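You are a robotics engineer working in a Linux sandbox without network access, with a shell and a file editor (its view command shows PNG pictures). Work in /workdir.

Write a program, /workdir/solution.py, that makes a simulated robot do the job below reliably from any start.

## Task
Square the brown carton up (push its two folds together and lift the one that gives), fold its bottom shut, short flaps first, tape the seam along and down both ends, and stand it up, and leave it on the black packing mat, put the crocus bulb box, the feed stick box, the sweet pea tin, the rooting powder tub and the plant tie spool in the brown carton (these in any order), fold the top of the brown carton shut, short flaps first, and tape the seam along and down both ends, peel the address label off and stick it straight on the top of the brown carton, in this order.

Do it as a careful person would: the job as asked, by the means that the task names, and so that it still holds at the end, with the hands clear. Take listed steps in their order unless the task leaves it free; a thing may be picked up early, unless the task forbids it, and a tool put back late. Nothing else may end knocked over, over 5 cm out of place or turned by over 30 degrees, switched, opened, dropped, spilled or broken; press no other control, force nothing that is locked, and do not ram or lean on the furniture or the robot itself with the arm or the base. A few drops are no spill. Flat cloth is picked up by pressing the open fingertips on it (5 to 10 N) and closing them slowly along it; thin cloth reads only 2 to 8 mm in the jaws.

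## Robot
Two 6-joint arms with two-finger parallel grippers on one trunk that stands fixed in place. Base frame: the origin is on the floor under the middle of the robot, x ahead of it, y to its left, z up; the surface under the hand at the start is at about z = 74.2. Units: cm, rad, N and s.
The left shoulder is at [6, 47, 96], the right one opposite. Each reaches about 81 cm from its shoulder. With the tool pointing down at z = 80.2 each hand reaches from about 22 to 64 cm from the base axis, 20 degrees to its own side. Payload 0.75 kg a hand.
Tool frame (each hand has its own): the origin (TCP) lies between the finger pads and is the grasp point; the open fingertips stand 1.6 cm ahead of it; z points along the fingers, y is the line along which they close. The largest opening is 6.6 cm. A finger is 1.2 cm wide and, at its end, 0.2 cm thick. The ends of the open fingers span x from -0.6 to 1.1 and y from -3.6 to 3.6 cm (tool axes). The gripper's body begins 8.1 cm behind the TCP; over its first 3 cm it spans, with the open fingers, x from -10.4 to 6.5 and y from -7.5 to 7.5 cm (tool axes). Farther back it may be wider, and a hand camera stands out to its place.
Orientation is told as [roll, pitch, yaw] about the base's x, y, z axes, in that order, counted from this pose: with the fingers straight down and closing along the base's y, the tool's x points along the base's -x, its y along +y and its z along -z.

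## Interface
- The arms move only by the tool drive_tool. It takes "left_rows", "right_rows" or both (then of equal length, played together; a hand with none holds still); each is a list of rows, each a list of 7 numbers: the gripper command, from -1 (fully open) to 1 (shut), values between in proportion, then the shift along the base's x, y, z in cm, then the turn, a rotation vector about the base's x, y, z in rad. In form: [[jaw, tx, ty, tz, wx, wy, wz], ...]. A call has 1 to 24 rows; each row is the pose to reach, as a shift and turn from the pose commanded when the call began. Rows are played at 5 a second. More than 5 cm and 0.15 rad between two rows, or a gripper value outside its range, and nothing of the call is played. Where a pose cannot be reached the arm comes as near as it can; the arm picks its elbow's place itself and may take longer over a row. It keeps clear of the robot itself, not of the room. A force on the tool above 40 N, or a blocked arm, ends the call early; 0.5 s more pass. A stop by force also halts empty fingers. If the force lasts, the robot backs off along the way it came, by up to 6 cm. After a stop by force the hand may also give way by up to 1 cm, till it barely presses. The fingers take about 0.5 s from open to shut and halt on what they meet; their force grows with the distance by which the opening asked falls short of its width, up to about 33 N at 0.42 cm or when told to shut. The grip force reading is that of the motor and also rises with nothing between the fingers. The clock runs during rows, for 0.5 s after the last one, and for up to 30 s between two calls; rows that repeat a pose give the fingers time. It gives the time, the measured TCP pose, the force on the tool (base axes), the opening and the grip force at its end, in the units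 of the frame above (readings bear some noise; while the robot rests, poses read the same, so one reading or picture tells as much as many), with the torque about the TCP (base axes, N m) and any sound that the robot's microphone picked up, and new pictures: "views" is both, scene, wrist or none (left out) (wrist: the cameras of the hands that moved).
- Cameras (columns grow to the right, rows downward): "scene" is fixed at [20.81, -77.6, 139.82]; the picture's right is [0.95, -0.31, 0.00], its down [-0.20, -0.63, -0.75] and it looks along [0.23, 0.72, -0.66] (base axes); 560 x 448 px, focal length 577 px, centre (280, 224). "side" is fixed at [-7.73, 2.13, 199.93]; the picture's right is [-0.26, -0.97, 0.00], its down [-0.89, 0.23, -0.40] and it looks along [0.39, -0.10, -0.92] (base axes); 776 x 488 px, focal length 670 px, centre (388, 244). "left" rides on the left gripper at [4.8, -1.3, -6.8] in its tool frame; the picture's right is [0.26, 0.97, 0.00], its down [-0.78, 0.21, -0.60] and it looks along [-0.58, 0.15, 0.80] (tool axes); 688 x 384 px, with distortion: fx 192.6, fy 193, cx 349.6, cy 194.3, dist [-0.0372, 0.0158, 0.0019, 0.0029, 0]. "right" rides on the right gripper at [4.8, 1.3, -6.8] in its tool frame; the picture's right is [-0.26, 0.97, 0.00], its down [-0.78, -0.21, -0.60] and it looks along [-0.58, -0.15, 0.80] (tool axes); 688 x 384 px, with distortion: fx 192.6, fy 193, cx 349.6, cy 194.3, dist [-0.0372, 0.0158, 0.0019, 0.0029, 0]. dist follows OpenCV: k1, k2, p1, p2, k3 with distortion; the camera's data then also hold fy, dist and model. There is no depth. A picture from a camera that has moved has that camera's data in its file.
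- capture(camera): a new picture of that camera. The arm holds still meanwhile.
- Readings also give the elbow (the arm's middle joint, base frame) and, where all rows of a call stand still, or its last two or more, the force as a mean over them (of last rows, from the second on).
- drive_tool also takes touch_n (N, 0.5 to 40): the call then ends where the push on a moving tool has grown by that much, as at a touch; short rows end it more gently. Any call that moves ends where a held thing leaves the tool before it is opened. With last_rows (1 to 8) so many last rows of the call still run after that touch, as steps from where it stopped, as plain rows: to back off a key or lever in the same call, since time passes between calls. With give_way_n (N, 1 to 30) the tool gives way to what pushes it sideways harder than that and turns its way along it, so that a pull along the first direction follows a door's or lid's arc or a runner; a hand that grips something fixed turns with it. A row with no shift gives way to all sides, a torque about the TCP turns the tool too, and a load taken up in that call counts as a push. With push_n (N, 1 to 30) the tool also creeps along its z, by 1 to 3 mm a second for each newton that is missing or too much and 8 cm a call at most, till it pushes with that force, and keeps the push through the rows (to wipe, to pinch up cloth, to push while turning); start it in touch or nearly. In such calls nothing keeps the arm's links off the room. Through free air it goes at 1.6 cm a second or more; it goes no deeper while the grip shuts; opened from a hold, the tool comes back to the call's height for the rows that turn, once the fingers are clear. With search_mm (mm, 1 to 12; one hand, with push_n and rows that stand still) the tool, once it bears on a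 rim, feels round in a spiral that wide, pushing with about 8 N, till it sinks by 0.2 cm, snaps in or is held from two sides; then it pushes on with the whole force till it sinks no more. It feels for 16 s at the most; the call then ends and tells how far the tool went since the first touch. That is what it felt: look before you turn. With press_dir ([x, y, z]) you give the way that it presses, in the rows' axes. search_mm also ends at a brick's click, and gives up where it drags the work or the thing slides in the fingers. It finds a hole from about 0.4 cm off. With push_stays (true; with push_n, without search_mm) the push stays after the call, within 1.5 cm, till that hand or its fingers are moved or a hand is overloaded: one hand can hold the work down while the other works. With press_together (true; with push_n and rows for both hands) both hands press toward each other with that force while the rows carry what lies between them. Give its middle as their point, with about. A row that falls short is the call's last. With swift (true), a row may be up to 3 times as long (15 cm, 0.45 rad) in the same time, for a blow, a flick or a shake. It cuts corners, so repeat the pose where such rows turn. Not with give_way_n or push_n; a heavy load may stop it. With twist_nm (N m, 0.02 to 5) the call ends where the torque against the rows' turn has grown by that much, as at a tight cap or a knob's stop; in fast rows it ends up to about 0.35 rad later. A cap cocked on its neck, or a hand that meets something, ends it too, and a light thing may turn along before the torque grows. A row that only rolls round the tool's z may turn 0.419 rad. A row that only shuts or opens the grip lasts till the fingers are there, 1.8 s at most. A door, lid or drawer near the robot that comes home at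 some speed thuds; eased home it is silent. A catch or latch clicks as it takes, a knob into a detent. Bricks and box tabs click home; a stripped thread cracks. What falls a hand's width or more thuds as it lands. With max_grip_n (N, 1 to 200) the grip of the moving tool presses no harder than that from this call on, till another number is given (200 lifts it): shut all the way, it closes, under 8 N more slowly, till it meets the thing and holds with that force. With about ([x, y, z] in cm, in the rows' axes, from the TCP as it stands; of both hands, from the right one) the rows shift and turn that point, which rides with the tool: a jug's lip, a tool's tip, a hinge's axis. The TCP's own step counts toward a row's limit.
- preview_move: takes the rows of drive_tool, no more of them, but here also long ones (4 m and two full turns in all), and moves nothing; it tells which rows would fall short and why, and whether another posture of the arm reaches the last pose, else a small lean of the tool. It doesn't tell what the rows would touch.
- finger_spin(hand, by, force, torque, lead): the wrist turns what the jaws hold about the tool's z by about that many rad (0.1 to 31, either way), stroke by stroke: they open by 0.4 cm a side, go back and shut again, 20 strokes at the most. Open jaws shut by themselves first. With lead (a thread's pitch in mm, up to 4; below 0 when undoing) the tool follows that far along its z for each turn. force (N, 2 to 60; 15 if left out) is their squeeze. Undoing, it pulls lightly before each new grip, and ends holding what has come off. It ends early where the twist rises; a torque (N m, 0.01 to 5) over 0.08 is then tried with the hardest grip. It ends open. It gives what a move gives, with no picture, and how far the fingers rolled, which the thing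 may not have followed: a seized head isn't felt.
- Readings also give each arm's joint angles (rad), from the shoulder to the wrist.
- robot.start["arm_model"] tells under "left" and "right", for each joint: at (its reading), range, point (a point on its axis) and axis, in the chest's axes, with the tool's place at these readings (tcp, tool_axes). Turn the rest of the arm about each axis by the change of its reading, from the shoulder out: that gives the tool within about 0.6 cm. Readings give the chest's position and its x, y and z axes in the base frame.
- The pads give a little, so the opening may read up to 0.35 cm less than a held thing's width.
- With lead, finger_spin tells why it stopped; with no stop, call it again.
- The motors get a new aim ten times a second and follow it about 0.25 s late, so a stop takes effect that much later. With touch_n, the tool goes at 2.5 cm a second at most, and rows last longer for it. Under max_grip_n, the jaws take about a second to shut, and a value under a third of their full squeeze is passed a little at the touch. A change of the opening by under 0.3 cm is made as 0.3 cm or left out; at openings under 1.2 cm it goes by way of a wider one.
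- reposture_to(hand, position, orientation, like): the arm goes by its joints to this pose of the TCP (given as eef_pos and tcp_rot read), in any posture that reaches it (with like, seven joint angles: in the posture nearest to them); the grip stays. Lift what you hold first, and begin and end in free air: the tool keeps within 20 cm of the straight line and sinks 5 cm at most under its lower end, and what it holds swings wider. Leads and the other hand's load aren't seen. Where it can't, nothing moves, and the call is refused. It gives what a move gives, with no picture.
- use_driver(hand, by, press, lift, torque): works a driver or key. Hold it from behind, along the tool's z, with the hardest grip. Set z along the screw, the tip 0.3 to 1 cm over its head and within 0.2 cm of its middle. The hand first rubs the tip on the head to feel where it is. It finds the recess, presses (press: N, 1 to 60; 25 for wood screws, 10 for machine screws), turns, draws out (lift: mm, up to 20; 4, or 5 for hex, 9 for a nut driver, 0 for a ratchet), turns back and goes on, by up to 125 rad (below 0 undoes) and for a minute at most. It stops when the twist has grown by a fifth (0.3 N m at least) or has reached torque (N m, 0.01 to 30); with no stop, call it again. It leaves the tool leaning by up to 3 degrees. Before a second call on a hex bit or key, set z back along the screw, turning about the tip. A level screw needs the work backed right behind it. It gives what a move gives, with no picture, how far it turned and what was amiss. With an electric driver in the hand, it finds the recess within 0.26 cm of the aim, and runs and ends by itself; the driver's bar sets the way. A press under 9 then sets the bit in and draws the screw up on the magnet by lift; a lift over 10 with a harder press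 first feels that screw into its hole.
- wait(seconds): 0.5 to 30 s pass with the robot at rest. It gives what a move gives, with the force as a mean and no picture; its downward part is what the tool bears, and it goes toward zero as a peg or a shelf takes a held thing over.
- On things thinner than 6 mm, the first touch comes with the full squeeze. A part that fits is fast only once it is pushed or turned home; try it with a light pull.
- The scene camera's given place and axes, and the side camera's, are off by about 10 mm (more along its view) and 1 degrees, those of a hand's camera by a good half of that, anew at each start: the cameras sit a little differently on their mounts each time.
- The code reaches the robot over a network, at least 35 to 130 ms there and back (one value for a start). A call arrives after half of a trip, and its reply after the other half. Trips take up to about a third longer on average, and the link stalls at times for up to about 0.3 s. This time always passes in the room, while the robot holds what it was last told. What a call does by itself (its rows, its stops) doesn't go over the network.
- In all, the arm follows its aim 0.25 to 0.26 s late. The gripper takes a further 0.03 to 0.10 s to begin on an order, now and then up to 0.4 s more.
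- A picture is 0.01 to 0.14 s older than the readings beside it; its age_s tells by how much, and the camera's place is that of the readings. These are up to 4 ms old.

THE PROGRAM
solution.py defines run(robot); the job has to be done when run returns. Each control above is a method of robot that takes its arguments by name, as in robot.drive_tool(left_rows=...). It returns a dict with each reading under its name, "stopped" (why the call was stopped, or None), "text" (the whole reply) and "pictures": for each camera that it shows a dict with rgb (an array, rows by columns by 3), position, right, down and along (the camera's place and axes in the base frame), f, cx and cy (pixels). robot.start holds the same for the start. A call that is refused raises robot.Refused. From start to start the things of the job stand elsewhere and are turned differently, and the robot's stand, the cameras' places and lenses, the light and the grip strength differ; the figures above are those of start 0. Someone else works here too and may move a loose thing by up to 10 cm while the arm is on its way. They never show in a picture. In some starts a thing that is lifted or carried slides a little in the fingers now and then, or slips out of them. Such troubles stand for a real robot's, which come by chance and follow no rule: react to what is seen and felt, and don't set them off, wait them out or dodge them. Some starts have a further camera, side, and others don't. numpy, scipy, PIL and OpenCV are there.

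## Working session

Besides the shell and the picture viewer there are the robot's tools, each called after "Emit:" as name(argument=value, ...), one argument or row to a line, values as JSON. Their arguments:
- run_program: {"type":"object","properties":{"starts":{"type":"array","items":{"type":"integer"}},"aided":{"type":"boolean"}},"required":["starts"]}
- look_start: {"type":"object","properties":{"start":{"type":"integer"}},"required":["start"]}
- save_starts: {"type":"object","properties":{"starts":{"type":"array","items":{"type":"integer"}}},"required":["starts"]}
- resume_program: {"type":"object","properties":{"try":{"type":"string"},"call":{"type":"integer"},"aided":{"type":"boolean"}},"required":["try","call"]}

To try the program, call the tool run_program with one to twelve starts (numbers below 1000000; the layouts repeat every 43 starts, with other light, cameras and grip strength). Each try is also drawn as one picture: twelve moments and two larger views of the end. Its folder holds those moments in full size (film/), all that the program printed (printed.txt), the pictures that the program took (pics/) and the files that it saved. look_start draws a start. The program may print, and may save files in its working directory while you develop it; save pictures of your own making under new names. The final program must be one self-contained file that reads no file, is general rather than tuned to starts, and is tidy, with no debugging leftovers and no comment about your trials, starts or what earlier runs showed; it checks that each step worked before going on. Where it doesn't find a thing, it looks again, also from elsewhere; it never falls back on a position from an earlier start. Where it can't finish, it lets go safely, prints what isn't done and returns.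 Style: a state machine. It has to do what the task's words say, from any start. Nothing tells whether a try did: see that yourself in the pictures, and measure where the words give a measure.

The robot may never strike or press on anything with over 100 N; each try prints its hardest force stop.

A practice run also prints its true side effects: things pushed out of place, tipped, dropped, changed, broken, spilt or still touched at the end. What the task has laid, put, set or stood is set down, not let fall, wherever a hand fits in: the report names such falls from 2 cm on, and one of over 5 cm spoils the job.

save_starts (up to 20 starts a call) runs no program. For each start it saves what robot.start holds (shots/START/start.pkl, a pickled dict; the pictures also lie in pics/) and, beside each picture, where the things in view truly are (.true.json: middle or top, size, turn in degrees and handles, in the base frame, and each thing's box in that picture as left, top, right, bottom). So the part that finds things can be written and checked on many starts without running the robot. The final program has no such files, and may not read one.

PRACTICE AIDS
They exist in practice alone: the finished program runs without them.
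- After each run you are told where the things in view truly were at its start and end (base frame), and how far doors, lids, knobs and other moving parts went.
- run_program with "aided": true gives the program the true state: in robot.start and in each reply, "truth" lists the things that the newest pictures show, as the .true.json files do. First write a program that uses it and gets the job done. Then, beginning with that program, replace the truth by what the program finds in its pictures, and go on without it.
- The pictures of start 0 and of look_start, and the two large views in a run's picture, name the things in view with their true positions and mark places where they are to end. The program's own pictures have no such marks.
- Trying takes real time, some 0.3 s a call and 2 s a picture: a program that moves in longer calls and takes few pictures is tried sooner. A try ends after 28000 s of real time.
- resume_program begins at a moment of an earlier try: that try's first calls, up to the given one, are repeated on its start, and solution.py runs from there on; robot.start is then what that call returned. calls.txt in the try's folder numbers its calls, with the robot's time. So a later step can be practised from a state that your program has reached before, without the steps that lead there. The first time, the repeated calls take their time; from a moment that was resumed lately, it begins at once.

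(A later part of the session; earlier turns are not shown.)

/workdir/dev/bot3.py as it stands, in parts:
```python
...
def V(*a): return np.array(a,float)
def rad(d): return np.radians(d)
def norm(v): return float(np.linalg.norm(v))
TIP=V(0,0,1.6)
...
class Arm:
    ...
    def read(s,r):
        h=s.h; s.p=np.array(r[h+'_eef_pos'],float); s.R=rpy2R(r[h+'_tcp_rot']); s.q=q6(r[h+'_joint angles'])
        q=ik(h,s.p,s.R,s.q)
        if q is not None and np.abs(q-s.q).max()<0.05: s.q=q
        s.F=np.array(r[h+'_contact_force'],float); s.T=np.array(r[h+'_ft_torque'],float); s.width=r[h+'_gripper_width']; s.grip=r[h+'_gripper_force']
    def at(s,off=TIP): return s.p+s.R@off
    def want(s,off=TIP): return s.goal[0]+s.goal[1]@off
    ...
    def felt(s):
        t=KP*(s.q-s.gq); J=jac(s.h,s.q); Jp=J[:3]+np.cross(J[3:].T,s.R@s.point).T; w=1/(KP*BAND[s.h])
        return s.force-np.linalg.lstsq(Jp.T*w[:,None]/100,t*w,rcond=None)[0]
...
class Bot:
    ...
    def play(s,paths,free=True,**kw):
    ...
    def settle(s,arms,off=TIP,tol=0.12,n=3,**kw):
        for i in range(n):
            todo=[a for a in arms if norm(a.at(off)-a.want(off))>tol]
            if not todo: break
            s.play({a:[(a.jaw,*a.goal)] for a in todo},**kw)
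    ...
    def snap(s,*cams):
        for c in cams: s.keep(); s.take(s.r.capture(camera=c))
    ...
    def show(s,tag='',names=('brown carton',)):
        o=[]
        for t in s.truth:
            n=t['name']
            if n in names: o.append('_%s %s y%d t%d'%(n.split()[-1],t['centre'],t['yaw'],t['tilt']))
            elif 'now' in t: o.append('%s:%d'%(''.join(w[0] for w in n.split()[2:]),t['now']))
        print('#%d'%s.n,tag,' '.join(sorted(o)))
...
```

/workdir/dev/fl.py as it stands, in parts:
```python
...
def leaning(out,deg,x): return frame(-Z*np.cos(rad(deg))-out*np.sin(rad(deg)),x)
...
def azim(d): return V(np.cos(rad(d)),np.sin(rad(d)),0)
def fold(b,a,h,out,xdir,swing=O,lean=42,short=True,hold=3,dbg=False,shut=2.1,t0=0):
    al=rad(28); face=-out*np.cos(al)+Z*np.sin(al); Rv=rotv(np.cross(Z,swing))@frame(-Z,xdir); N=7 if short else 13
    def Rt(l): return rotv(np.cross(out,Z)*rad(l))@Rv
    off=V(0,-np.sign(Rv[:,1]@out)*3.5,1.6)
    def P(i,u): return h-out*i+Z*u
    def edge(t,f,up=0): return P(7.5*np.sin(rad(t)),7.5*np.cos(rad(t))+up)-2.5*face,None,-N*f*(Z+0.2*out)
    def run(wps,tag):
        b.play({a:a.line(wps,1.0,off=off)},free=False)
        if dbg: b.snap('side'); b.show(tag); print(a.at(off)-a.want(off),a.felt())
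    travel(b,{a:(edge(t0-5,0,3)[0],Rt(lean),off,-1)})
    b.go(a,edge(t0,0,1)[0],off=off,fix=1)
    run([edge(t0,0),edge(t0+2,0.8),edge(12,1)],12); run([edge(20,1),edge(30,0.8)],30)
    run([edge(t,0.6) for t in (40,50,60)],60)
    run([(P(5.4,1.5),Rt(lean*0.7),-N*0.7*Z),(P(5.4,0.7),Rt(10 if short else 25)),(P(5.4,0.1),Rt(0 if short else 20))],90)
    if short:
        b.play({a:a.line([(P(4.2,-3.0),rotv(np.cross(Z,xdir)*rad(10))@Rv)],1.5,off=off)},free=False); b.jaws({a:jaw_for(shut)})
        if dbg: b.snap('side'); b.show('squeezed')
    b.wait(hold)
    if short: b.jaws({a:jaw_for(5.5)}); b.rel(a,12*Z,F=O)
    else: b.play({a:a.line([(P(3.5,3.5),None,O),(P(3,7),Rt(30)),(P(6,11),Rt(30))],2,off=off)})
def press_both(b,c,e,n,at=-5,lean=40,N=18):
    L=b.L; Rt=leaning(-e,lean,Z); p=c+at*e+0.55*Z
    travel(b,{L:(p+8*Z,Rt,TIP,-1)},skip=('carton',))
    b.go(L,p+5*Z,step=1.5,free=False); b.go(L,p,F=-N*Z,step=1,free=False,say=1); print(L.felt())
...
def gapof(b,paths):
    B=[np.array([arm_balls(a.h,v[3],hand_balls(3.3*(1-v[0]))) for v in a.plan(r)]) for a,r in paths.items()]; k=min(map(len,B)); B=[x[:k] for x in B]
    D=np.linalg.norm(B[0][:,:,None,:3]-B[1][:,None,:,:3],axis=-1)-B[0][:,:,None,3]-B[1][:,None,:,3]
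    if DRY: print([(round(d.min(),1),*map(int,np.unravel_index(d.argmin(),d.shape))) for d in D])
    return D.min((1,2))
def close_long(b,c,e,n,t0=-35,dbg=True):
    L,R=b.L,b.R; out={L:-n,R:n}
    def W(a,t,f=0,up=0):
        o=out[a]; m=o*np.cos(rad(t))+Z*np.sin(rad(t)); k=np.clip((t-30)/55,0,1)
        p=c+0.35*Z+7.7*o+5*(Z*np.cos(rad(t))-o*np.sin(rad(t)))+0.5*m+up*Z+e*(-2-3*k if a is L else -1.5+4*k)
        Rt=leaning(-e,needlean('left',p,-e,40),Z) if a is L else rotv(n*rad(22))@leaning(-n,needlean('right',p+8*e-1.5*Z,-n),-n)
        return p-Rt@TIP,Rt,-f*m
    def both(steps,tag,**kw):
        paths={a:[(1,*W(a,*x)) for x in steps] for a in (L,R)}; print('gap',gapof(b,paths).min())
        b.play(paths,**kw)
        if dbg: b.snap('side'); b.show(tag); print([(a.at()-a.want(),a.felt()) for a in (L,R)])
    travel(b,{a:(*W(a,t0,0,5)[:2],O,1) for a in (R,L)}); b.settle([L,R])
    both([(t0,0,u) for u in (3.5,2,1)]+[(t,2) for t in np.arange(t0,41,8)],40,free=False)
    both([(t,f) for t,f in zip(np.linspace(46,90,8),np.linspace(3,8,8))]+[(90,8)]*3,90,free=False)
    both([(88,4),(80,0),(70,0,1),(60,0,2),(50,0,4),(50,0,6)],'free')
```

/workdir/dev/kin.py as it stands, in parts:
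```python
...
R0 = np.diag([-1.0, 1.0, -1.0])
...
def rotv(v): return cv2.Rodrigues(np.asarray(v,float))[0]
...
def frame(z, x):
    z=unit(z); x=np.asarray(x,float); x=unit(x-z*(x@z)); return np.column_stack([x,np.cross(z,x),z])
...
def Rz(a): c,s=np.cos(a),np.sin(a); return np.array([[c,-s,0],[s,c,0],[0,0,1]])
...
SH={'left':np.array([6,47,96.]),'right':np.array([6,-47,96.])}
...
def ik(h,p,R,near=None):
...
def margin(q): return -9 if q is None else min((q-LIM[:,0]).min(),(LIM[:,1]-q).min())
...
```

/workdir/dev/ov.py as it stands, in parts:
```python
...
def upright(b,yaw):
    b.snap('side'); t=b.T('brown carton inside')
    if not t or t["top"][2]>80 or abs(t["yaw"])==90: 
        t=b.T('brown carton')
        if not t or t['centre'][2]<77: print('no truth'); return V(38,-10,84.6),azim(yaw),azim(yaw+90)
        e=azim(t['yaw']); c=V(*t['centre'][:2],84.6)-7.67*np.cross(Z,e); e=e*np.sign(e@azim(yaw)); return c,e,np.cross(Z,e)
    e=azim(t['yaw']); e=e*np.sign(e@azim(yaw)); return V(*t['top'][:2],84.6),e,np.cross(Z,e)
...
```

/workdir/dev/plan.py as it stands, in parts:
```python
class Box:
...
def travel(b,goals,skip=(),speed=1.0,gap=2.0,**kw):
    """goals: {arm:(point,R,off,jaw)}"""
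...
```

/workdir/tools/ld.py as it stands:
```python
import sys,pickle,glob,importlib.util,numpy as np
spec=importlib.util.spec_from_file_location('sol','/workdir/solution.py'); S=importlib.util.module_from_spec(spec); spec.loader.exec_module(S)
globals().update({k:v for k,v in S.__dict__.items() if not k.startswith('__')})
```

Emit:
resume_program(
  try="067_start21",
  call=261,
  aided=true,
)

```text
start 21: the program ran to its end; ended at 482 s after 22 calls; force stops 0; side effects: sw carton back top is still touched; picture: runs/068_start21/film.png
truly, at the start (base frame, cm): brown carton middle [38.5, 0.5, 74.4], turned -90.0 degrees; black packing mat top [38.5, -7.0, 74.2], turned 90.0 degrees; crocus bulb box middle [33.4, 27.2, 76.0], turned -89.0 degrees; brown carton inside top [34.0, 0.5, 82.0], turned -90.0 degrees; feed stick box middle [42.5, 24.8, 75.2], turned -70.0 degrees; sweet pea tin middle [54.4, 19.2, 75.1], turned -37.0 degrees; rooting powder tub middle [56.6, 27.4, 76.0], turned -85.0 degrees; plant tie spool middle [56.5, 3.4, 76.0], turned 29.0 degrees; address label middle [61.5, -17.0, 81.5], turned -90.0 degrees; hanging planter middle [57.0, 41.0, 121.1], turned 90.0 degrees; brown carton front bottom flap middle [29.6, 0.5, 74.4], turned to 0.0 degrees (shut 90.0, open 0.0); brown carton back bottom flap middle [29.6, -14.5, 75.3], turned to 0.0 degrees (shut 90.0, open 0.0); brown carton left wall middle [38.5, 4.0, 75.0], turned to 2.0 degrees (shut 90.0, open 0.0); brown carton left bottom flap middle [30.0, 4.0, 75.0], turned to 0.0 degrees (shut 90.0, open 0.0); brown carton back wall middle [38.5, -14.5, 75.3], turned to 178.0 degrees (shut 90.0, open 0.0); brown carton left top flap middle [47.0, 4.0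, 75.0], turned to 0.0 degrees (shut 90.0, open 0.0)
truly, at the end (base frame, cm): brown carton middle [32.7, -14.4, 79.8], turned 104.0 degrees; black packing mat top [38.5, -7.0, 74.2], turned 90.0 degrees; crocus bulb box middle [33.4, 27.2, 76.0], turned -89.0 degrees; brown carton inside top [40.1, -12.6, 75.2], turned 104.0 degrees; feed stick box middle [42.5, 24.8, 75.2], turned -70.0 degrees; sweet pea tin middle [54.4, 19.2, 75.1], turned -37.0 degrees; rooting powder tub middle [56.6, 27.4, 76.0], turned -85.0 degrees; plant tie spool middle [56.5, 3.4, 76.0], turned 29.0 degrees; address label middle [61.5, -17.0, 81.5], turned -90.0 degrees; brown carton right top flap middle [38.6, -5.1, 84.4], turned to 88.9 degrees (shut 90.0, open 0.0); brown carton back top flap middle [44.4, -10.9, 86.4], turned to 61.8 degrees (shut 90.0, open 0.0); brown carton right wall middle [37.4, -1.4, 79.6], turned to 87.9 degrees (shut 90.0, open 0.0); brown carton back wall middle [47.5, -10.2, 79.4], turned to 92.1 degrees (shut 90.0, open 0.0); brown carton right bottom flap middle [38.4, -5.1, 74.9], turned to 89.7 degrees (shut 90.0, open 0.0); brown carton front top flap middle [33.2, -14.3, 88.7], turned to 3.0 degrees (shut 90.0, open 0.0); brown carton back bottom flap middle [43.7, -11.1, 74.4], turned to 89.1 degrees (shut 90.0, open 0.0)
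truly, parts that move: brown carton front bottom flap turns from 90 (shut) to 0 (open) degrees: 0 at the start, 0 to 88.5 on the way, 88.5 at the end; brown carton back bottom flap turns from 90 (shut) to 0 (open) degrees: 0 at the start, 0 to 89.6 on the way, 89.1 at the end; brown carton left wall turns from 90 (shut) to 0 (open) degrees: 2 at the start, 2 to 87.9 on the way, 87.9 at the end; brown carton left bottom flap turns from 90 (shut) to 0 (open) degrees: 0 at the start, 0 to 89.7 on the way, 89.7 at the end; brown carton back wall turns from 90 (shut) to 0 (open) degrees: 178 at the start, 92.1 to 178 on the way, 92.1 at the end; brown carton left top flap turns from 90 (shut) to 0 (open) degrees: 0 at the start, 0 to 146.5 on the way, 86.7 at the end; brown carton back top flap turns from 90 (shut) to 0 (open) degrees: -3.2 at the start, -3.4 to 84.7 on the way, 61.8 at the end; brown carton front top flap turns from 90 (shut) to 0 (open) degrees: -13.9 at the start, -14 to 26.8 on the way, 3 at the end
#262 [ 39.6 -11.5  84.6] _carton [33.2, -15.6, 79.8] y123 t91 btf:-3 bw:92 ftf:-14 lbf:89 ltf:86 lw:87 rtf:87
gap 3.184552171875948
#269 40 _carton [32.6, -14.8, 79.5] y113 t89 btf:35 bw:92 fbf:88 ftf:26 ltf:87 rtf:88 rw:87
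[(array([-0.8 , -0.7 ,  0.33]), array([ 2.2,  2.9, -2.8])), (array([ 0.49, -0.05,  0.33]), array([ 0.11,  1.06, -4.9 ]))]
gap 4.1134276159556835
#271 90 _carton [34.7, -13.0, 79.4] y95 t89 bbf:89 btf:84 bw:92 ftf:11 ltf:89 rtf:89 rw:87
[(array([-1.28, -0.41, -0.66]), array([ 2.29,  0.5 , -7.16])), (array([0.27, 0.04, 0.24]), array([-0.96, -0.24, -8.86]))]
gap 4.380686199684299
#273 free _carton [34.9, -12.5, 79.8] y94 t91 btf:43 bw:92 fbf:88 ftf:5 ltf:86 rtf:88 rw:87
[(array([ 0.22, -0.14, -0.16]), array([-0., -0.,  0.])), (array([0.41, 0.33, 0.26]), array([0., 0., 0.]))]
#275 [ 42.4 -11.9  84.6] _carton [34.9, -12.5, 79.8] y94 t91 btf:43 fbf:88 ftf:5 ltf:86 lw:87 rtf:88 rw:87
#280 left at [42.74 -6.55 85.49] err [0.69 0.36 0.34] [-0. -1.  0.] F [-0.7  1.8 18.6] w 6.59
[ -0.49  -1.89 -16.36]
#283  _carton [32.7, -14.4, 79.8] y104 t92 bbf:89 btf:61 bw:92 ftf:3 rbf:89 rtf:88 rw:87
```

```bash
cd /workdir; cat > tmp/t.py <<'E'
exec(open('/workdir/tools/ld.py').read())
e,n=azim(-45),azim(45)
def test(hn,c,out,xdir,sw,lean):
    h=c+7.7*out+(-2*e if hn=='left' else 0); Rv=rotv(np.cross(Z,sw))@frame(-Z,xdir); o=[]
    al=rad(28); face=-out*np.cos(al)+Z*np.sin(al)
    off=V(0,-np.sign(Rv[:,1]@out)*3.5,1.6)
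    for l,p in ((lean,h+9*Z+4*out),(lean,h+2.6*Z-4.3*out),(20,h-5.4*out),(30,h-6*out+11*Z)):
        Rt=rotv(np.cross(out,Z)*rad(l))@Rv
        q=ik(hn,p-Rt@off,Rt); o.append(None if q is None else (round(margin(q),2),q[2:].round(1)))
    return o
for c in (V(38,-10,92),V(38,-10,85),V(41,-5,92),V(41,-5,85),V(37,-15,92),V(37,-15,85)):
    print(c,'R',test('right',c,-n,-e,O,46))
    print(c,'L',test('left',c,-n,-e,-e*rad(35),35))
E
python3 tmp/t.py | sed 's/np.float64//g; s/array//g'
```

```text
[ 38. -10.  92.] R [((-0.16), ([1.1, 0.1, 2.4, 1.7])), None, ((0.44), ([1.2, 0. , 1.8, 1.6])), None]
[ 38. -10.  92.] L [((0.55), ([0.8, 0.3, 0.8, 0.5])), ((0.65), ([1.2, 0.5, 0.6, 0.2])), ((0.6), ([1.2, 0.1, 0.6, 0.4])), ((0.69), ([1. , 0.3, 0.9, 0.3]))]
[ 38. -10.  85.] R [((0.05), ([1.2, 0.1, 2.1, 1.7])), ((-0.12), ([0.6, 0.1, 2.3, 1.7])), ((0.59), ([1.3, 0. , 1.6, 1.6])), ((0.01), ([0.7, 0. , 2.2, 1.6]))]
[ 38. -10.  85.] L [((0.53), ([1. , 0.3, 0.6, 0.4])), ((0.57), ([ 1.3,  0.7,  0.5, -0.1])), ((0.51), ([1.3, 0.2, 0.5, 0.3])), ((0.67), ([1.2, 0.4, 0.7, 0.2]))]
[41. -5. 92.] R [((-0.47), ([0.3, 0.1, 2.7, 1.8])), None, ((0.2), ([0.6, 0. , 2. , 1.7])), None]
[41. -5. 92.] L [((0.71), ([1.1, 0.4, 0.7, 0.4])), ((0.74), ([ 1.4,  0.7,  0.6, -0.1])), ((0.7), ([1.4, 0.2, 0.6, 0.2])), ((0.8), ([1.2, 0.4, 0.9, 0.2]))]
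[41. -5. 85.] R [((-0.15), ([0.8, 0.1, 2.4, 1.7])), None, ((0.35), ([0.8, 0. , 1.8, 1.7])), None]
[41. -5. 85.] L [((0.66), ([1.3, 0.5, 0.6, 0.2])), ((0.65), ([ 1.5,  0.9,  0.5, -0.3])), ((0.61), ([1.5, 0.3, 0.4, 0.1])), ((0.76), ([1.4, 0.5, 0.7, 0. ]))]
[ 37. -15.  92.] R [((-0.06), ([1.3, 0. , 2.3, 1.6])), ((-0.09), ([0.9, 0. , 2.3, 1.6])), ((0.54), ([1.4, 0. , 1.7, 1.6])), ((-0.07), ([0.8, 0. , 2.3, 1.6]))]
[ 37. -15.  92.] L [None, ((0.48), ([0.9, 0.4, 0.7, 0.3])), ((0.41), ([0.9, 0.1, 0.8, 0.5])), ((0.45), ([0.6, 0.2, 1. , 0.5]))]
[ 37. -15.  85.] R [((0.15), ([1.5, 0. , 2. , 1.6])), ((0.1), ([1.1, 0. , 2.1, 1.6])), ((0.73), ([1.5, 0. , 1.5, 1.6])), ((0.17), ([1.1, 0. , 2. , 1.6]))]
[ 37. -15.  85.] L [((0.28), ([0.6, 0.2, 0.8, 0.6])), ((0.42), ([1.1, 0.5, 0.5, 0.2])), ((0.35), ([1. , 0.1, 0.6, 0.5])), ((0.49), ([0.9, 0.3, 0.8, 0.4]))]
```

```bash
cd /workdir; cat > dev/e42.py <<'E'
def main(b):
    L,R=b.L,b.R
    def loc():
        c,e,n=b.mem['c']=upright(b,-45); b.show(str(c)); b.world['carton']=Box(c-1.5*Z,(23,16,18.3),np.column_stack([e,n,Z])); return c,e,n
    c,e,n=loc()
    fold(b,L,c-7.7*n-1*e+0.35*Z,-n,-e,swing=-e*rad(35),lean=38,short=False,dbg=True,t0=-12,hold=1)
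    c,e,n=loc()
    press_both(b,c,e,n,N=14); b.snap('side','scene','left'); b.show()
E
sed -i 's/al=rad(28); face/al=rad(24); face/; s/run(\[edge(t0,0),edge(t0+2,0.8),edge(12,1)\],12)/run([edge(t0,0),edge(t0+2,0.5)],0); run([edge(12,1)],12)/' dev/fl.py
./mk -r 067 276 dev/sq.py dev/fl.py dev/gun.py dev/ov.py dev/e42.py;  python3 tools/dry.py
```

```text
ok t=26
```

Emit:
resume_program(
  try="067_start21",
  call=276,
  aided=true,
)

```text
start 21: the program ran to its end; ended at 494 s after 24 calls; force stops 0; side effects: sw carton back top is still touched; picture: runs/069_start21/film.png
truly, at the start (base frame, cm): brown carton middle [38.5, 0.5, 74.4], turned -90.0 degrees; black packing mat top [38.5, -7.0, 74.2], turned 90.0 degrees; crocus bulb box middle [33.4, 27.2, 76.0], turned -89.0 degrees; brown carton inside top [34.0, 0.5, 82.0], turned -90.0 degrees; feed stick box middle [42.5, 24.8, 75.2], turned -70.0 degrees; sweet pea tin middle [54.4, 19.2, 75.1], turned -37.0 degrees; rooting powder tub middle [56.6, 27.4, 76.0], turned -85.0 degrees; plant tie spool middle [56.5, 3.4, 76.0], turned 29.0 degrees; address label middle [61.5, -17.0, 81.5], turned -90.0 degrees; hanging planter middle [57.0, 41.0, 121.1], turned 90.0 degrees; brown carton front bottom flap middle [29.6, 0.5, 74.4], turned to 0.0 degrees (shut 90.0, open 0.0); brown carton back bottom flap middle [29.6, -14.5, 75.3], turned to 0.0 degrees (shut 90.0, open 0.0); brown carton left wall middle [38.5, 4.0, 75.0], turned to 2.0 degrees (shut 90.0, open 0.0); brown carton left bottom flap middle [30.0, 4.0, 75.0], turned to 0.0 degrees (shut 90.0, open 0.0); brown carton back wall middle [38.5, -14.5, 75.3], turned to 178.0 degrees (shut 90.0, open 0.0); brown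 carton left top flap middle [47.0, 4.0, 75.0], turned to 0.0 degrees (shut 90.0, open 0.0)
truly, at the end (base frame, cm): brown carton middle [39.5, -11.7, 79.8], turned 122.0 degrees; black packing mat top [38.5, -7.0, 74.2], turned 90.0 degrees; crocus bulb box middle [33.4, 27.2, 76.0], turned -89.0 degrees; brown carton inside top [45.9, -7.7, 75.2], turned 122.0 degrees; feed stick box middle [42.5, 24.8, 75.2], turned -70.0 degrees; sweet pea tin middle [54.4, 19.2, 75.1], turned -37.0 degrees; rooting powder tub middle [56.6, 27.4, 76.0], turned -85.0 degrees; plant tie spool middle [56.5, 3.4, 76.0], turned 29.0 degrees; address label middle [61.8, -17.0, 82.5], turned -91.0 degrees; brown carton right top flap middle [42.2, -1.0, 84.3], turned to 90.0 degrees (shut 90.0, open 0.0); brown carton back top flap middle [49.1, -5.0, 84.6], turned to 90.3 degrees (shut 90.0, open 0.0); brown carton right wall middle [40.0, 2.2, 79.6], turned to 87.4 degrees (shut 90.0, open 0.0); brown carton back wall middle [52.2, -3.1, 79.4], turned to 92.6 degrees (shut 90.0, open 0.0); brown carton right bottom flap middle [42.0, -1.1, 74.9], turned to 89.7 degrees (shut 90.0, open 0.0); brown carton front top flap middle [37.4, -12.9, 87.8], turned to -42.8 degrees (shut 90.0, open 0.0); brown carton back bottom flap middle [48.8, -5.1, 74.4], turned to 89.0 degrees (shut 90.0, open 0.0)
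truly, parts that move: brown carton front bottom flap turns from 90 (shut) to 0 (open) degrees: 0 at the start, 0 to 88.5 on the way, 88.5 at the end; brown carton back bottom flap turns from 90 (shut) to 0 (open) degrees: 0 at the start, 0 to 89.2 on the way, 89 at the end; brown carton left wall turns from 90 (shut) to 0 (open) degrees: 2 at the start, 2 to 87.5 on the way, 87.4 at the end; brown carton left bottom flap turns from 90 (shut) to 0 (open) degrees: 0 at the start, 0 to 89.7 on the way, 89.7 at the end; brown carton back wall turns from 90 (shut) to 0 (open) degrees: 178 at the start, 92.5 to 178 on the way, 92.6 at the end; brown carton left top flap turns from 90 (shut) to 0 (open) degrees: 0 at the start, 0 to 89.4 on the way, 86.6 at the end; brown carton back top flap turns from 90 (shut) to 0 (open) degrees: -3.4 at the start, -3.4 to 90.3 on the way, 90.3 at the end; brown carton front top flap turns from 90 (shut) to 0 (open) degrees: -14 at the start, -99.8 to -14 on the way, -42.8 at the end
#277 [ 39.8 -11.3  84.6] _carton [33.2, -15.4, 79.4] y122 t88 btf:48 ftf:-14 ltf:86 lw:87 rtf:88
#282 0 _carton [33.3, -15.5, 79.4] y122 t88 btf:48 fbf:88 ftf:-18 ltf:86 lw:87 rtf:88 rw:87
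[-0.45 -0.37  0.41] [  2.1    1.84 -13.89]
#284 12 _carton [35.2, -13.9, 79.4] y121 t88 btf:48 fbf:88 ftf:-20 ltf:86 lw:87 rtf:88 rw:87
[-1.17 -0.4   0.3 ] [  4.15   2.95 -17.94]
#286 30 _carton [35.3, -13.8, 79.4] y121 t89 btf:48 fbf:88 ftf:-20 ltf:86 lw:87 rtf:88 rw:87
[-2.98 -1.44  1.13] [  6.46   5.29 -12.37]
#288 60 _carton [39.7, -11.3, 79.4] y120 t88 btf:48 fbf:88 ftf:-57 ltf:86 lw:87 rtf:88 rw:87
[-4.08 -2.05  0.78] [  8.75   4.21 -11.43]
#290 90 _carton [39.9, -9.9, 79.4] y115 t89 fbf:88 ftf:-99 lbf:89 ltf:86 rbf:89 rtf:88 rw:87
[-5.36 -1.54 -1.93] [ 12.51  -3.16 -11.45]
#293 [46.6 -7.1 84.6] _carton [39.7, -10.7, 79.4] y118 t89 btf:48 fbf:88 ftf:-42 ltf:86 lw:87 rtf:88 rw:87
#297 left at [44.32 -2.55 85.25] err [0.06 0.13 0.1 ] [ 0. -0. -0.] F [-3.5  2.6 18.9] w 6.55
[  5.13  -7.12 -18.62]
#300  _carton [39.5, -11.7, 79.8] y122 t92 bbf:89 btf:90 bw:92 ftf:-42 rbf:89 rtf:90 rw:87
```

```bash
cd /workdir; python3 - <<'E'
s=open('/workdir/dev/fl.py').read()
s=s[:s.index('def close_long')]+'''def close_long(b,c,e,n,t0=-45,dbg=True):
    L,R=b.L,b.R; out={L:n,R:-n}; jaw={L:1,R:-1}
    for k in range(30,80,4):
        d=n*np.cos(rad(k))-e*np.sin(rad(k))
        if norm(c+12*n+15.3*d+22*Z-SH['left'])<57.5: break
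    Rt={L:leaning(-d*-1,45,d),R:leaning(-n,48,-n)}
    def W(a,t,f=0,up=0,back=0):
        o=out[a]; m=o*np.cos(rad(t))+Z*np.sin(rad(t))
        p=c+0.35*Z+7.7*o+5.3*(Z*np.cos(rad(t))-o*np.sin(rad(t)))+0.6*m+up*Z+back*o
        return p-Rt[a]@TIP,Rt[a],-f*m
    def both(steps,tag,**kw):
        paths={a:[(jaw[a],*W(a,*x)) for x in steps] for a in (L,R)}; print('gap',gapof(b,paths).min())
        b.play(paths,**kw)
        if dbg: b.snap('side'); b.show(tag); print([(a.at()-a.want(),a.felt()) for a in (L,R)])
    travel(b,{a:(*W(a,t0,0,4,3)[:2],O,jaw[a]) for a in (R,L)}); b.settle([L,R])
    both([(t0,0,2,2),(t0,0,0.5,1)]+[(t,2) for t in np.arange(t0,41,8)],40,free=False)
    both([(t,f) for t,f in zip(np.linspace(46,90,8),np.linspace(3,8,8))]+[(90,8)]*3,90,free=False)
    both([(88,4),(80,0),(70,0,0.5),(60,0,1,1),(50,0,2,2),(50,0,4,4)],'free')
'''
s=s.replace("leaning(-d*-1,45,d)","leaning(d,45,d)")
open('/workdir/dev/fl.py','w').write(s)
E
./mk -r 067 261 dev/sq.py dev/fl.py dev/gun.py dev/ov.py dev/e41.py;  python3 tools/dry.py 21 v | grep '^\[(np\|^\[(-\?[0-9]\|Trace' | sed 's/np.float64//g'; grep -n "def leaning" dev/fl.py
```

```text
Traceback Unreachable right [ 26.64 -21.36  93.34] [ 0.98 -0.35  2.62 -1.34  0.15  1.47] [('main', 526), ('close_long', 419), ('travel', 288)]
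10:def leaning(out,deg,x): return frame(-Z*np.cos(rad(deg))-out*np.sin(rad(deg)),x)
```

```bash
cd /workdir; cat > tmp/t.py <<'E'
exec(open('/workdir/tools/ld.py').read())
e,n=azim(-45),azim(45)
for c in (V(38,-10,92),V(38,-10,85),V(41,-5,85),V(37,-15,92),V(37,-15,85)):
  for nn,z in ((-15,8),(-12,3.5),(-8,5.5),(-2.4,1)):
    o=[]
    for l in (20,30,40,50,60):
        Rt=leaning(-n,l,-n); q=ik('right',c+nn*n+z*Z-Rt@TIP,Rt,V(0.8,0,2,0,1,0)); o.append(None if q is None else q[[2,3,4]].round(1))
    print(c,nn,*o)
E
python3 tmp/t.py | sed 's/np.float64//g; s/array//g'
```

```text
[ 38. -10.  92.] -15 [ 2.1 -0.1  1. ] [ 2.2 -0.1  0.8] [ 2.3 -0.2  0.6] [ 2.5 -0.4  0.4] [ 2.6 -1.3  0.2]
[ 38. -10.  92.] -12 [ 2.1 -0.1  0.9] [ 2.2 -0.1  0.6] [ 2.4 -0.3  0.4] [ 2.5 -0.9  0.2] [ 2.6  0.7 -0.3]
[ 38. -10.  92.] -8 [ 1.9 -0.   0.9] [ 2.1 -0.1  0.7] [ 2.2 -0.2  0.5] [ 2.3 -0.6  0.2] [ 2.5  0.8 -0.2]
[ 38. -10.  92.] -2.4 [ 1.8 -0.   0.8] [ 1.9 -0.1  0.6] [ 2.1 -0.2  0.3] [ 2.2 -1.4  0.1] [ 2.3  0.4 -0.3]
[ 38. -10.  85.] -15 [ 2.2 -0.1  0.8] [ 2.4 -0.1  0.5] [ 2.5 -0.4  0.3] [ 2.6 -1.5  0.2] [ 2.8  0.6 -0.4]
[ 38. -10.  85.] -12 [ 2.2 -0.1  0.6] [ 2.4 -0.2  0.4] [ 2.5 -0.9  0.1] [ 2.6  0.5 -0.3] [ 2.7  0.3 -0.6]
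[ 38. -10.  85.] -8 [ 2.  -0.1  0.7] [ 2.2 -0.1  0.5] [ 2.3 -0.4  0.2] [ 2.5  0.8 -0.2] [ 2.6  0.3 -0.5]
[ 38. -10.  85.] -2.4 [ 1.9 -0.1  0.6] [ 2.  -0.1  0.4] [ 2.2 -0.8  0.1] [ 2.3  0.4 -0.3] [ 2.4  0.2 -0.6]
[41. -5. 85.] -15 [ 2.  -0.1  0.8] [ 2.2 -0.2  0.5] [ 2.3 -0.4  0.3] [ 2.5  1.5 -0.2] [ 2.6  0.6 -0.4]
[41. -5. 85.] -12 [ 2.  -0.1  0.7] [ 2.1 -0.2  0.4] [ 2.3 -0.7  0.2] [ 2.4  0.7 -0.2] [ 2.5  0.4 -0.5]
[41. -5. 85.] -8 [ 1.8 -0.1  0.8] [ 2.  -0.1  0.5] [ 2.1 -0.4  0.2] [ 2.2  1.1 -0.1] [ 2.4  0.4 -0.4]
[41. -5. 85.] -2.4 [ 1.6 -0.1  0.7] [ 1.8 -0.1  0.5] [ 1.9 -0.5  0.2] [ 2.1  0.7 -0.2] [ 2.2  0.3 -0.5]
[ 37. -15.  92.] -15 [ 2.2 -0.   1. ] [ 2.3 -0.   0.8] [ 2.5 -0.   0.6] [ 2.6 -0.1  0.4] [ 2.7 -0.3  0.2]
[ 37. -15.  92.] -12 [ 2.2 -0.   0.9] [ 2.4 -0.   0.6] [ 2.5 -0.1  0.4] [ 2.6 -0.2  0.2] [ 2.8  0.3 -0.2]
[ 37. -15.  92.] -8 [ 2.  -0.   0.9] [ 2.2 -0.   0.7] [ 2.3 -0.   0.5] [ 2.5 -0.1  0.2] [ 2.6  0.3 -0.1]
[ 37. -15.  92.] -2.4 [ 1.9 -0.   0.8] [ 2.1 -0.   0.5] [ 2.2 -0.1  0.3] [ 2.4  1.  -0. ] [ 2.5  0.1 -0.3]
[ 37. -15.  85.] -15 [ 2.4 -0.   0.8] [ 2.5 -0.   0.6] [ 2.6 -0.1  0.3] [ 2.8 -0.5  0.1] [ 2.9  0.2 -0.3]
[ 37. -15.  85.] -12 [ 2.4 -0.   0.6] [ 2.5 -0.   0.3] [ 2.6 -0.3  0.1] [ 2.8  0.1 -0.2] [ 2.9  0.1 -0.6]
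[ 37. -15.  85.] -8 [ 2.2 -0.   0.7] [ 2.3 -0.   0.4] [ 2.5 -0.1  0.2] [ 2.6  0.2 -0.1] [ 2.7  0.1 -0.5]
[ 37. -15.  85.] -2.4 [ 2.1 -0.   0.6] [ 2.2 -0.   0.3] [ 2.3 -1.   0. ] [ 2.5  0.1 -0.3] [ 2.5  0.  -0.6]
```

```bash
cd /workdir; cat > tmp/t.py <<'E'
exec(open('/workdir/tools/ld.py').read())
for yaw in (-45,-55,-35):
 e,n=azim(yaw),azim(yaw+90)
 for c in (V(38,-10,92),V(41,-5,85),V(37,-15,92),V(37,-15,85)):
  for nn,z in ((14,8),(2.7,1)):
    o=[]
    for l,r in ((40,0),(45,10),(45,25),(40,25)):
        Rt=rotv(-e*rad(r))@leaning(-e,l,Z); q=ik('left',c+nn*n-2*e+z*Z-Rt@TIP,Rt); o.append(None if q is None else q[[2,3,4,5]].round(1))
    print(yaw,c,nn,*o,Rt[:,2]@n)
E
python3 tmp/t.py | sed 's/np.float64//g; s/array//g' | cut -c1-150
```

```text
-45 [ 38. -10.  92.] 14 [ 1.3 -0.1  0.7 -3. ] [1.4 0.2 0.6 3.1] [1.4 0.7 0.6 2.8] [1.3 0.6 0.7 2.9] -0.32374437096706454
-45 [ 38. -10.  92.] 2.7 [ 1.3 -0.3  0.6 -2.6] [ 1.5 -0.2  0.4 -2.7] [1.5 0.6 0.3 3. ] [1.4 0.5 0.5 3.1] -0.32374437096706454
-45 [41. -5. 85.] 14 [1.5 0.1 0.5 3.1] [1.6 0.5 0.4 2.7] [1.6 1.  0.5 2.4] [1.5 0.8 0.6 2.6] -0.32374437096706454
-45 [41. -5. 85.] 2.7 [ 1.6 -0.4  0.4 -2.6] [ 1.7  0.1  0.1 -3. ] [1.7 1.4 0.3 2.2] [1.6 1.  0.4 2.5] -0.32374437096706454
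-45 [ 37. -15.  92.] 14 [ 1.1 -0.1  0.8 -2.9] [ 1.2  0.1  0.6 -3. ] [1.3 0.5 0.6 3. ] [1.2 0.5 0.7 3.1] -0.32374437096706454
-45 [ 37. -15.  92.] 2.7 [ 1.  -0.3  0.8 -2.6] [ 1.2 -0.2  0.5 -2.6] [ 1.3  0.3  0.4 -2.9] [ 1.2  0.3  0.5 -3. ] -0.32374437096706454
-45 [ 37. -15.  85.] 14 [ 1.3 -0.2  0.6 -2.9] [ 1.4  0.1  0.4 -3. ] [1.4 0.7 0.4 2.8] [1.3 0.6 0.6 2.9] -0.32374437096706454
-45 [ 37. -15.  85.] 2.7 [ 1.1 -0.4  0.6 -2.5] [ 1.3 -0.4  0.3 -2.5] [1.4 0.6 0.2 3.1] [ 1.3  0.5  0.4 -3.1] -0.32374437096706454
-55 [ 38. -10.  92.] 14 [1.2 0.1 0.8 2.9] [1.2 0.4 0.7 2.8] [1.2 0.7 0.8 2.7] [1.1 0.7 0.9 2.8] -0.3237443709670646
-55 [ 38. -10.  92.] 2.7 [ 1.3 -0.1  0.6 -3. ] [1.4 0.3 0.4 3. ] [1.4 0.8 0.5 2.7] [1.4 0.7 0.6 2.8] -0.3237443709670646
-55 [41. -5. 85.] 14 [1.4 0.3 0.6 2.7] [1.4 0.7 0.6 2.4] [1.4 0.9 0.8 2.4] [1.3 0.8 0.9 2.5] -0.3237443709670646
-55 [41. -5. 85.] 2.7 [1.5 0.1 0.3 3.1] [1.6 0.8 0.3 2.4] [1.6 1.2 0.5 2.1] [1.5 1.  0.5 2.4] -0.3237443709670646
-55 [ 37. -15.  92.] 14 [0.9 0.1 0.9 3. ] [1.1 0.3 0.7 2.9] [1.  0.6 0.8 2.8] [0.9 0.6 1.  2.9] -0.3237443709670646
-55 [ 37. -15.  92.] 2.7 [ 1.1 -0.1  0.7 -2.9] [ 1.2  0.1  0.5 -3.1] [1.2 0.6 0.5 2.9] [1.1 0.6 0.6 3. ] -0.3237443709670646
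-55 [ 37. -15.  85.] 14 [1.1 0.1 0.7 3. ] [1.2 0.4 0.6 2.8] [1.2 0.8 0.7 2.6] [1.1 0.7 0.8 2.8] -0.3237443709670646
-55 [ 37. -15.  85.] 2.7 [ 1.2 -0.2  0.5 -2.9] [ 1.3  0.2  0.3 -3.1] [1.3 0.9 0.4 2.6] [1.2 0.7 0.5 2.8] -0.3237443709670646
-35 [ 38. -10.  92.] 14 [ 1.4 -0.3  0.7 -2.7] [ 1.5 -0.2  0.5 -2.7] [ 1.6  0.4  0.4 -3.1] [ 1.5  0.4  0.6 -3.1] -0.32374437096706454
-35 [ 38. -10.  92.] 2.7 [ 1.3 -0.5  0.7 -2.3] [ 1.4 -0.5  0.5 -2.2] [ 1.6 -0.1  0.2 -2.4] [ 1.5  0.1  0.4 -2.7] -0.32374437096706454
-35 [41. -5. 85.] 14 [ 1.6 -0.3  0.5 -2.7] [ 1.7  0.1  0.3 -3. ] [1.8 1.  0.3 2.5] [1.7 0.8 0.4 2.7] -0.32374437096706454
-35 [41. -5. 85.] 2.7 [ 1.5 -0.6  0.5 -2.2] [ 1.7 -0.8  0.2 -1.9] [1.7 1.5 0.1 2.2] [1.7 0.7 0.2 2.9] -0.32374437096706454
-35 [ 37. -15.  92.] 14 [ 1.2 -0.3  0.8 -2.6] [ 1.4 -0.2  0.6 -2.6] [ 1.5  0.2  0.4 -2.8] [ 1.4  0.3  0.6 -2.9] -0.32374437096706454
-35 [ 37. -15.  92.] 2.7 [ 1.  -0.5  0.9 -2.3] [ 1.2 -0.5  0.6 -2.2] [ 1.3 -0.2  0.3 -2.3] [ 1.3 -0.   0.5 -2.5] -0.32374437096706454
-35 [ 37. -15.  85.] 14 [ 1.4 -0.4  0.6 -2.5] [ 1.5 -0.4  0.4 -2.4] [ 1.6  0.4  0.3 -3. ] [ 1.5  0.4  0.4 -3. ] -0.32374437096706454
-35 [ 37. -15.  85.] 2.7 [ 1.1 -0.6  0.7 -2.2] [ 1.3 -0.7  0.5 -2. ] [ 1.4 -0.4  0.2 -2.1] [ 1.3 -0.   0.3 -2.5] -0.32374437096706454
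```

```bash
cd /workdir; python3 - <<'E'
s=open('/workdir/dev/fl.py').read()
a=s.index("    for k in range(30,80,4):"); b=s.index("    def both(steps")
s=s[:a]+'''    d=0.64*n-0.77*e; Rt={L:leaning(d,50,0.77*n+0.64*e),R:leaning(-n,24,-n)}
    def W(a,t,f=0,up=0,back=0):
        o=out[a]; m=o*np.cos(rad(t))+Z*np.sin(rad(t)); k=np.clip((t-40)/45,0,1)
        p=c+0.35*Z+7.7*o+(5.3-0.8*k)*(Z*np.cos(rad(t))-o*np.sin(rad(t)))+0.5*m+up*Z+back*o+e*(-2.2*k if a is L else 1.2*k)
        return p-Rt[a]@TIP,Rt[a],-f*m
'''+s[b:]
open('/workdir/dev/fl.py','w').write(s)
E
./mk -r 067 261 dev/sq.py dev/fl.py dev/gun.py dev/ov.py dev/e41.py;  python3 tools/dry.py 21 v | grep '^\[(np\|^\[(-\?[0-9]\|Trace' | sed 's/np.float64//g'
cat > tmp/t.py <<'E'
exec(open('/workdir/tools/ld.py').read())
for yaw in (-45,-55,-35):
 e,n=azim(yaw),azim(yaw+90); d=0.64*n-0.77*e
 for c in (V(38,-10,92),V(41,-5,85),V(37,-15,92),V(37,-15,85)):
  o=[]
  for nn,z in ((14,8),(8,5.6),(3.2,1)):
        Rt=leaning(d,50,0.77*n+0.64*e); q=ik('left',c+nn*n+z*Z-Rt@TIP,Rt); o.append(None if q is None else q[[2,3,4,5]].round(1))
  print(yaw,c,*o)
E
python3 tmp/t.py | sed 's/np.float64//g; s/array//g' | cut -c1-150
```

```text
Traceback Unreachable left [38.92 -5.16 87.47] [ 0.86  0.66  1.47  1.12  0.51 -3.06] [('main', 523), ('close_long', 418), ('both', 413), ('gapof', 401), ('plan', 102)]
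-45 [ 38. -10.  92.] [ 1.2  0.8  0.9 -2.7] [ 1.2  0.8  0.8 -2.7] [ 1.3  0.8  0.6 -2.7]
-45 [41. -5. 85.] [ 1.3  0.9  0.9 -3. ] [ 1.4  1.   0.7 -3. ] [ 1.5  1.1  0.6 -3.1]
-45 [ 37. -15.  92.] [ 1.   0.7  0.9 -2.6] [ 1.   0.7  0.8 -2.5] [ 1.1  0.7  0.7 -2.5]
-45 [ 37. -15.  85.] [ 1.1  0.8  0.8 -2.8] [ 1.2  0.8  0.7 -2.7] [ 1.2  0.9  0.5 -2.7]
-55 [ 38. -10.  92.] [ 0.8  0.8  1.2 -2.8] [ 1.   0.8  1.  -2.8] [ 1.1  0.9  0.8 -2.9]
-55 [41. -5. 85.] [ 1.   0.9  1.1 -3. ] [ 1.2  0.9  0.9 -3.1] [1.3 1.  0.8 3.1]
-55 [ 37. -15.  92.] [ 0.4  0.7  1.3 -2.6] [ 0.7  0.7  1.  -2.6] [ 0.9  0.8  0.9 -2.7]
-55 [ 37. -15.  85.] [ 0.7  0.8  1.1 -2.8] [ 0.9  0.8  0.9 -2.8] [ 1.   0.9  0.8 -2.8]
-35 [ 38. -10.  92.] [ 1.4  0.8  0.7 -2.6] [ 1.4  0.7  0.6 -2.5] [ 1.4  0.7  0.4 -2.5]
-35 [41. -5. 85.] [ 1.6  1.   0.7 -3. ] [ 1.6  1.1  0.5 -3. ] [ 1.6  1.2  0.4 -3.1]
-35 [ 37. -15.  92.] [ 1.3  0.6  0.7 -2.5] [ 1.2  0.6  0.6 -2.3] [ 1.2  0.5  0.5 -2.3]
-35 [ 37. -15.  85.] [ 1.4  0.8  0.5 -2.7] [ 1.3  0.8  0.4 -2.6] [ 1.3  0.8  0.3 -2.5]
```

```bash
cd /workdir; sed -i 's/L:leaning(d,50,0.77\*n+0.64\*e)/L:leaning(d,50,-0.77*n-0.64*e)@Rz(rad(SPIN))/; s/^def close_long/SPIN=20\ndef close_long/' dev/fl.py
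./mk -r 067 261 dev/sq.py dev/fl.py dev/gun.py dev/ov.py dev/e41.py;  python3 tools/dry.py 21 v | grep '^\[(np\|^\[(-\?[0-9]\|Trace' | sed 's/np.float64//g'
cat > tmp/t.py <<'E'
exec(open('/workdir/tools/ld.py').read())
e,n=azim(-45),azim(45); d=0.64*n-0.77*e
for sp in (20,-20):
  Rt=leaning(d,50,-0.77*n-0.64*e)@Rz(rad(sp)); print(sp,Rt[:,0],ik('left',V(38,-10,90)+8*n-Rt@TIP,Rt))
E
python3 tmp/t.py
```

```text
[((22.5), 13, 19), ((20.6), 13, 19), ((18.7), 13, 19), ((17.7), 13, 19), ((16.6), 13, 19), ((15.4), 13, 19), ((14.1), 13, 19), ((12.8), 13, 19), ((11.4), 13, 19), ((10.1), 13, 19), ((8.8), 13, 19), ((7.7), 13, 19), ((6.6), 13, 19)]
[((5.7), 13, 19), ((5.4), 8, 19), ((5.1), 8, 19), ((5.0), 8, 19), ((5.0), 8, 19), ((5.2), 8, 19), ((5.4), 8, 19), ((5.4), 8, 19), ((5.4), 8, 19), ((5.4), 8, 19), ((5.4), 8, 19)]
[((5.4), 8, 19), ((5.3), 8, 19), ((5.0), 8, 19), ((6.9), 8, 19), ((8.6), 13, 19), ((12.0), 13, 19)]
20 [-0.96  0.13 -0.26] [ 0.77  0.65  1.35  0.97  0.65 -0.14]
-20 [-0.92 -0.31  0.26] [0.77 0.65 1.35 0.97 0.65 0.56]
```

```bash
cd /workdir; sed -i 's/^SPIN=20/SPIN=-20/' dev/fl.py
cat > dev/e41.py <<'E'
def main(b):
    L,R=b.L,b.R
    def loc():
        c,e,n=b.mem['c']=upright(b,-45); b.show(str(c)); b.world['carton']=Box(c-1.5*Z,(23,16,18.3),np.column_stack([e,n,Z])); return c,e,n
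    c,e,n=loc()
    close_long(b,c+V(-0.8,0.7,0),azim(-47),azim(43))
    travel(b,{R:(V(38,-36,104),R0,O,-1)}); c,e,n=loc()
    press_both(b,c,e,n,N=14); b.snap('side','scene','left'); b.show()
E
./mk -r 067 261 dev/sq.py dev/fl.py dev/gun.py dev/ov.py dev/e41.py;  python3 tools/dry.py 21 v | grep '^\[(np\|^\[(-\?[0-9]\|Trace' | sed 's/np.float64//g'
```

```text
[((23.5), 21, 19), ((21.7), 21, 19), ((19.8), 21, 19), ((18.9), 21, 19), ((17.8), 21, 19), ((16.7), 21, 19), ((15.5), 21, 19), ((14.2), 13, 19), ((12.8), 13, 19), ((11.3), 13, 19), ((9.9), 13, 19), ((8.6), 13, 19), ((7.3), 13, 19)]
[((6.0), 13, 19), ((5.5), 13, 19), ((5.3), 13, 19), ((5.1), 13, 19), ((5.1), 13, 19), ((5.2), 13, 19), ((5.5), 13, 19), ((5.4), 13, 19), ((5.4), 13, 19), ((5.4), 13, 19), ((5.4), 13, 19)]
[((5.5), 13, 19), ((5.3), 13, 19), ((5.1), 13, 19), ((7.0), 13, 19), ((9.4), 13, 19), ((13.3), 13, 19)]
```

Emit:
resume_program(
  try="067_start21",
  call=261,
  aided=true,
)

```text
start 21: the program ran to its end; ended at 473 s after 20 calls; force stops 0; side effects: sw carton is still touched; sw carton right top is still touched; sw carton front top is still touched; picture: runs/070_start21/film.png
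truly, at the start (base frame, cm): brown carton middle [38.5, 0.5, 74.4], turned -90.0 degrees; black packing mat top [38.5, -7.0, 74.2], turned 90.0 degrees; crocus bulb box middle [33.4, 27.2, 76.0], turned -89.0 degrees; brown carton inside top [34.0, 0.5, 82.0], turned -90.0 degrees; feed stick box middle [42.5, 24.8, 75.2], turned -70.0 degrees; sweet pea tin middle [54.4, 19.2, 75.1], turned -37.0 degrees; rooting powder tub middle [56.6, 27.4, 76.0], turned -85.0 degrees; plant tie spool middle [56.5, 3.4, 76.0], turned 29.0 degrees; address label middle [61.5, -17.0, 81.5], turned -90.0 degrees; hanging planter middle [57.0, 41.0, 121.1], turned 90.0 degrees; brown carton front bottom flap middle [29.6, 0.5, 74.4], turned to 0.0 degrees (shut 90.0, open 0.0); brown carton back bottom flap middle [29.6, -14.5, 75.3], turned to 0.0 degrees (shut 90.0, open 0.0); brown carton left wall middle [38.5, 4.0, 75.0], turned to 2.0 degrees (shut 90.0, open 0.0); brown carton left bottom flap middle [30.0, 4.0, 75.0], turned to 0.0 degrees (shut 90.0, open 0.0); brown carton back wall middle [38.5, -14.5, 75.3], turned to 178.0 degrees (shut 90.0, open 0.0); brown carton left top flap middle [47.0, 4.0, 75.0], turned to 0.0 degrees (shut 90.0, open 0.0)
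truly, at the end (base frame, cm): brown carton middle [35.1, -11.3, 79.4], turned 117.0 degrees; crocus bulb box middle [33.4, 27.2, 76.0], turned -89.0 degrees; brown carton inside top [42.1, -7.8, 75.2], turned 117.0 degrees; feed stick box middle [42.5, 24.8, 75.2], turned -70.0 degrees; sweet pea tin middle [54.4, 19.2, 75.1], turned -37.0 degrees; rooting powder tub middle [56.6, 27.4, 76.0], turned -85.0 degrees; plant tie spool middle [56.5, 3.4, 76.0], turned 29.0 degrees; address label middle [61.5, -17.0, 81.5], turned -90.0 degrees; brown carton right top flap middle [38.5, -0.8, 83.0], turned to 110.1 degrees (shut 90.0, open 0.0); brown carton front top flap middle [37.2, -10.2, 87.4], turned to 41.0 degrees (shut 90.0, open 0.0); brown carton right wall middle [36.9, 2.4, 79.6], turned to 87.8 degrees (shut 90.0, open 0.0); brown carton right bottom flap middle [38.8, -0.9, 74.9], turned to 89.7 degrees (shut 90.0, open 0.0); brown carton front bottom flap middle [38.7, -9.5, 74.4], turned to 88.5 degrees (shut 90.0, open 0.0); brown carton back top flap middle [46.3, -5.1, 87.8], turned to 39.5 degrees (shut 90.0, open 0.0); brown carton left top flap middle [45.0, -14.3, 84.4], turned to 88.3 degrees (shut 90.0, open 0.0); brown carton back bottom flap middle [45.3, -5.6, 74.6], turned to 89.1 degrees (shut 90.0, open 0.0)
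truly, parts that move: brown carton front bottom flap turns from 90 (shut) to 0 (open) degrees: 0 at the start, 0 to 88.5 on the way, 88.5 at the end; brown carton back bottom flap turns from 90 (shut) to 0 (open) degrees: 0 at the start, 0 to 89.2 on the way, 89.1 at the end; brown carton left wall turns from 90 (shut) to 0 (open) degrees: 2 at the start, 2 to 87.4 on the way, 87.4 at the end; brown carton left bottom flap turns from 90 (shut) to 0 (open) degrees: 0 at the start, 0 to 89.7 on the way, 89.7 at the end; brown carton back wall turns from 90 (shut) to 0 (open) degrees: 178 at the start, 92.1 to 178 on the way, 92.2 at the end; brown carton left top flap turns from 90 (shut) to 0 (open) degrees: 0 at the start, 0 to 89.4 on the way, 88.3 at the end; brown carton back top flap turns from 90 (shut) to 0 (open) degrees: -3.4 at the start, -3.4 to 83.1 on the way, 39.5 at the end; brown carton front top flap turns from 90 (shut) to 0 (open) degrees: -14 at the start, -14 to 80.2 on the way, 41 at the end
#262 [ 39.6 -11.5  84.6] _carton [33.2, -15.6, 79.8] y123 t91 btf:-3 bw:92 ftf:-14 lbf:89 ltf:86 lw:87 rtf:87
gap 7.289192217714099
#268 40 _carton [32.9, -15.5, 79.8] y132 t91 bbf:89 btf:30 bw:92 fbf:88 ftf:29 ltf:87 rtf:87
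[(array([1.06, 0.42, 0.48]), array([-1.09, -4.7 , -7.34])), (array([0.08, 0.31, 0.25]), array([ 2.97,  3.55, -2.41]))]
gap 5.105444145001112
#270 90 _carton [32.8, -15.6, 79.4] y132 t89 bbf:89 btf:83 bw:92 ftf:80 ltf:89 rtf:89 rw:87
[(array([ 0.42, -0.17,  0.32]), array([ -0.36,   0.16, -13.7 ])), (array([-0.42,  0.87,  0.31]), array([ 2.16, -1.46, -9.41]))]
gap 5.096636569177496
#272 free _carton [33.2, -15.7, 79.8] y132 t91 bbf:89 btf:42 bw:92 ftf:41 ltf:88 rtf:88 rw:87
[(array([ 0.43, -0.01, -0.06]), array([0., 0., 0.])), (array([0.43, 0.38, 0.11]), array([-0., -0.,  0.]))]
#274 [ 38.8 -10.6  84.6] _carton [33.2, -15.7, 79.8] y132 t91 bbf:89 btf:42 bw:92 ftf:41 ltf:88 rtf:88 rw:87
#278 left at [34.82 -5.95 82.95] err [-0.63  0.93 -2.2 ] [3. 1. 0.] F [1.  0.1 4.7] w 6.57
[  5.46 -11.5  -21.06]
#281  _carton [35.1, -11.3, 79.4] y117 t89 btf:39 fbf:88 ftf:41 ltf:88 rbf:89 rtf:110 rw:87
```

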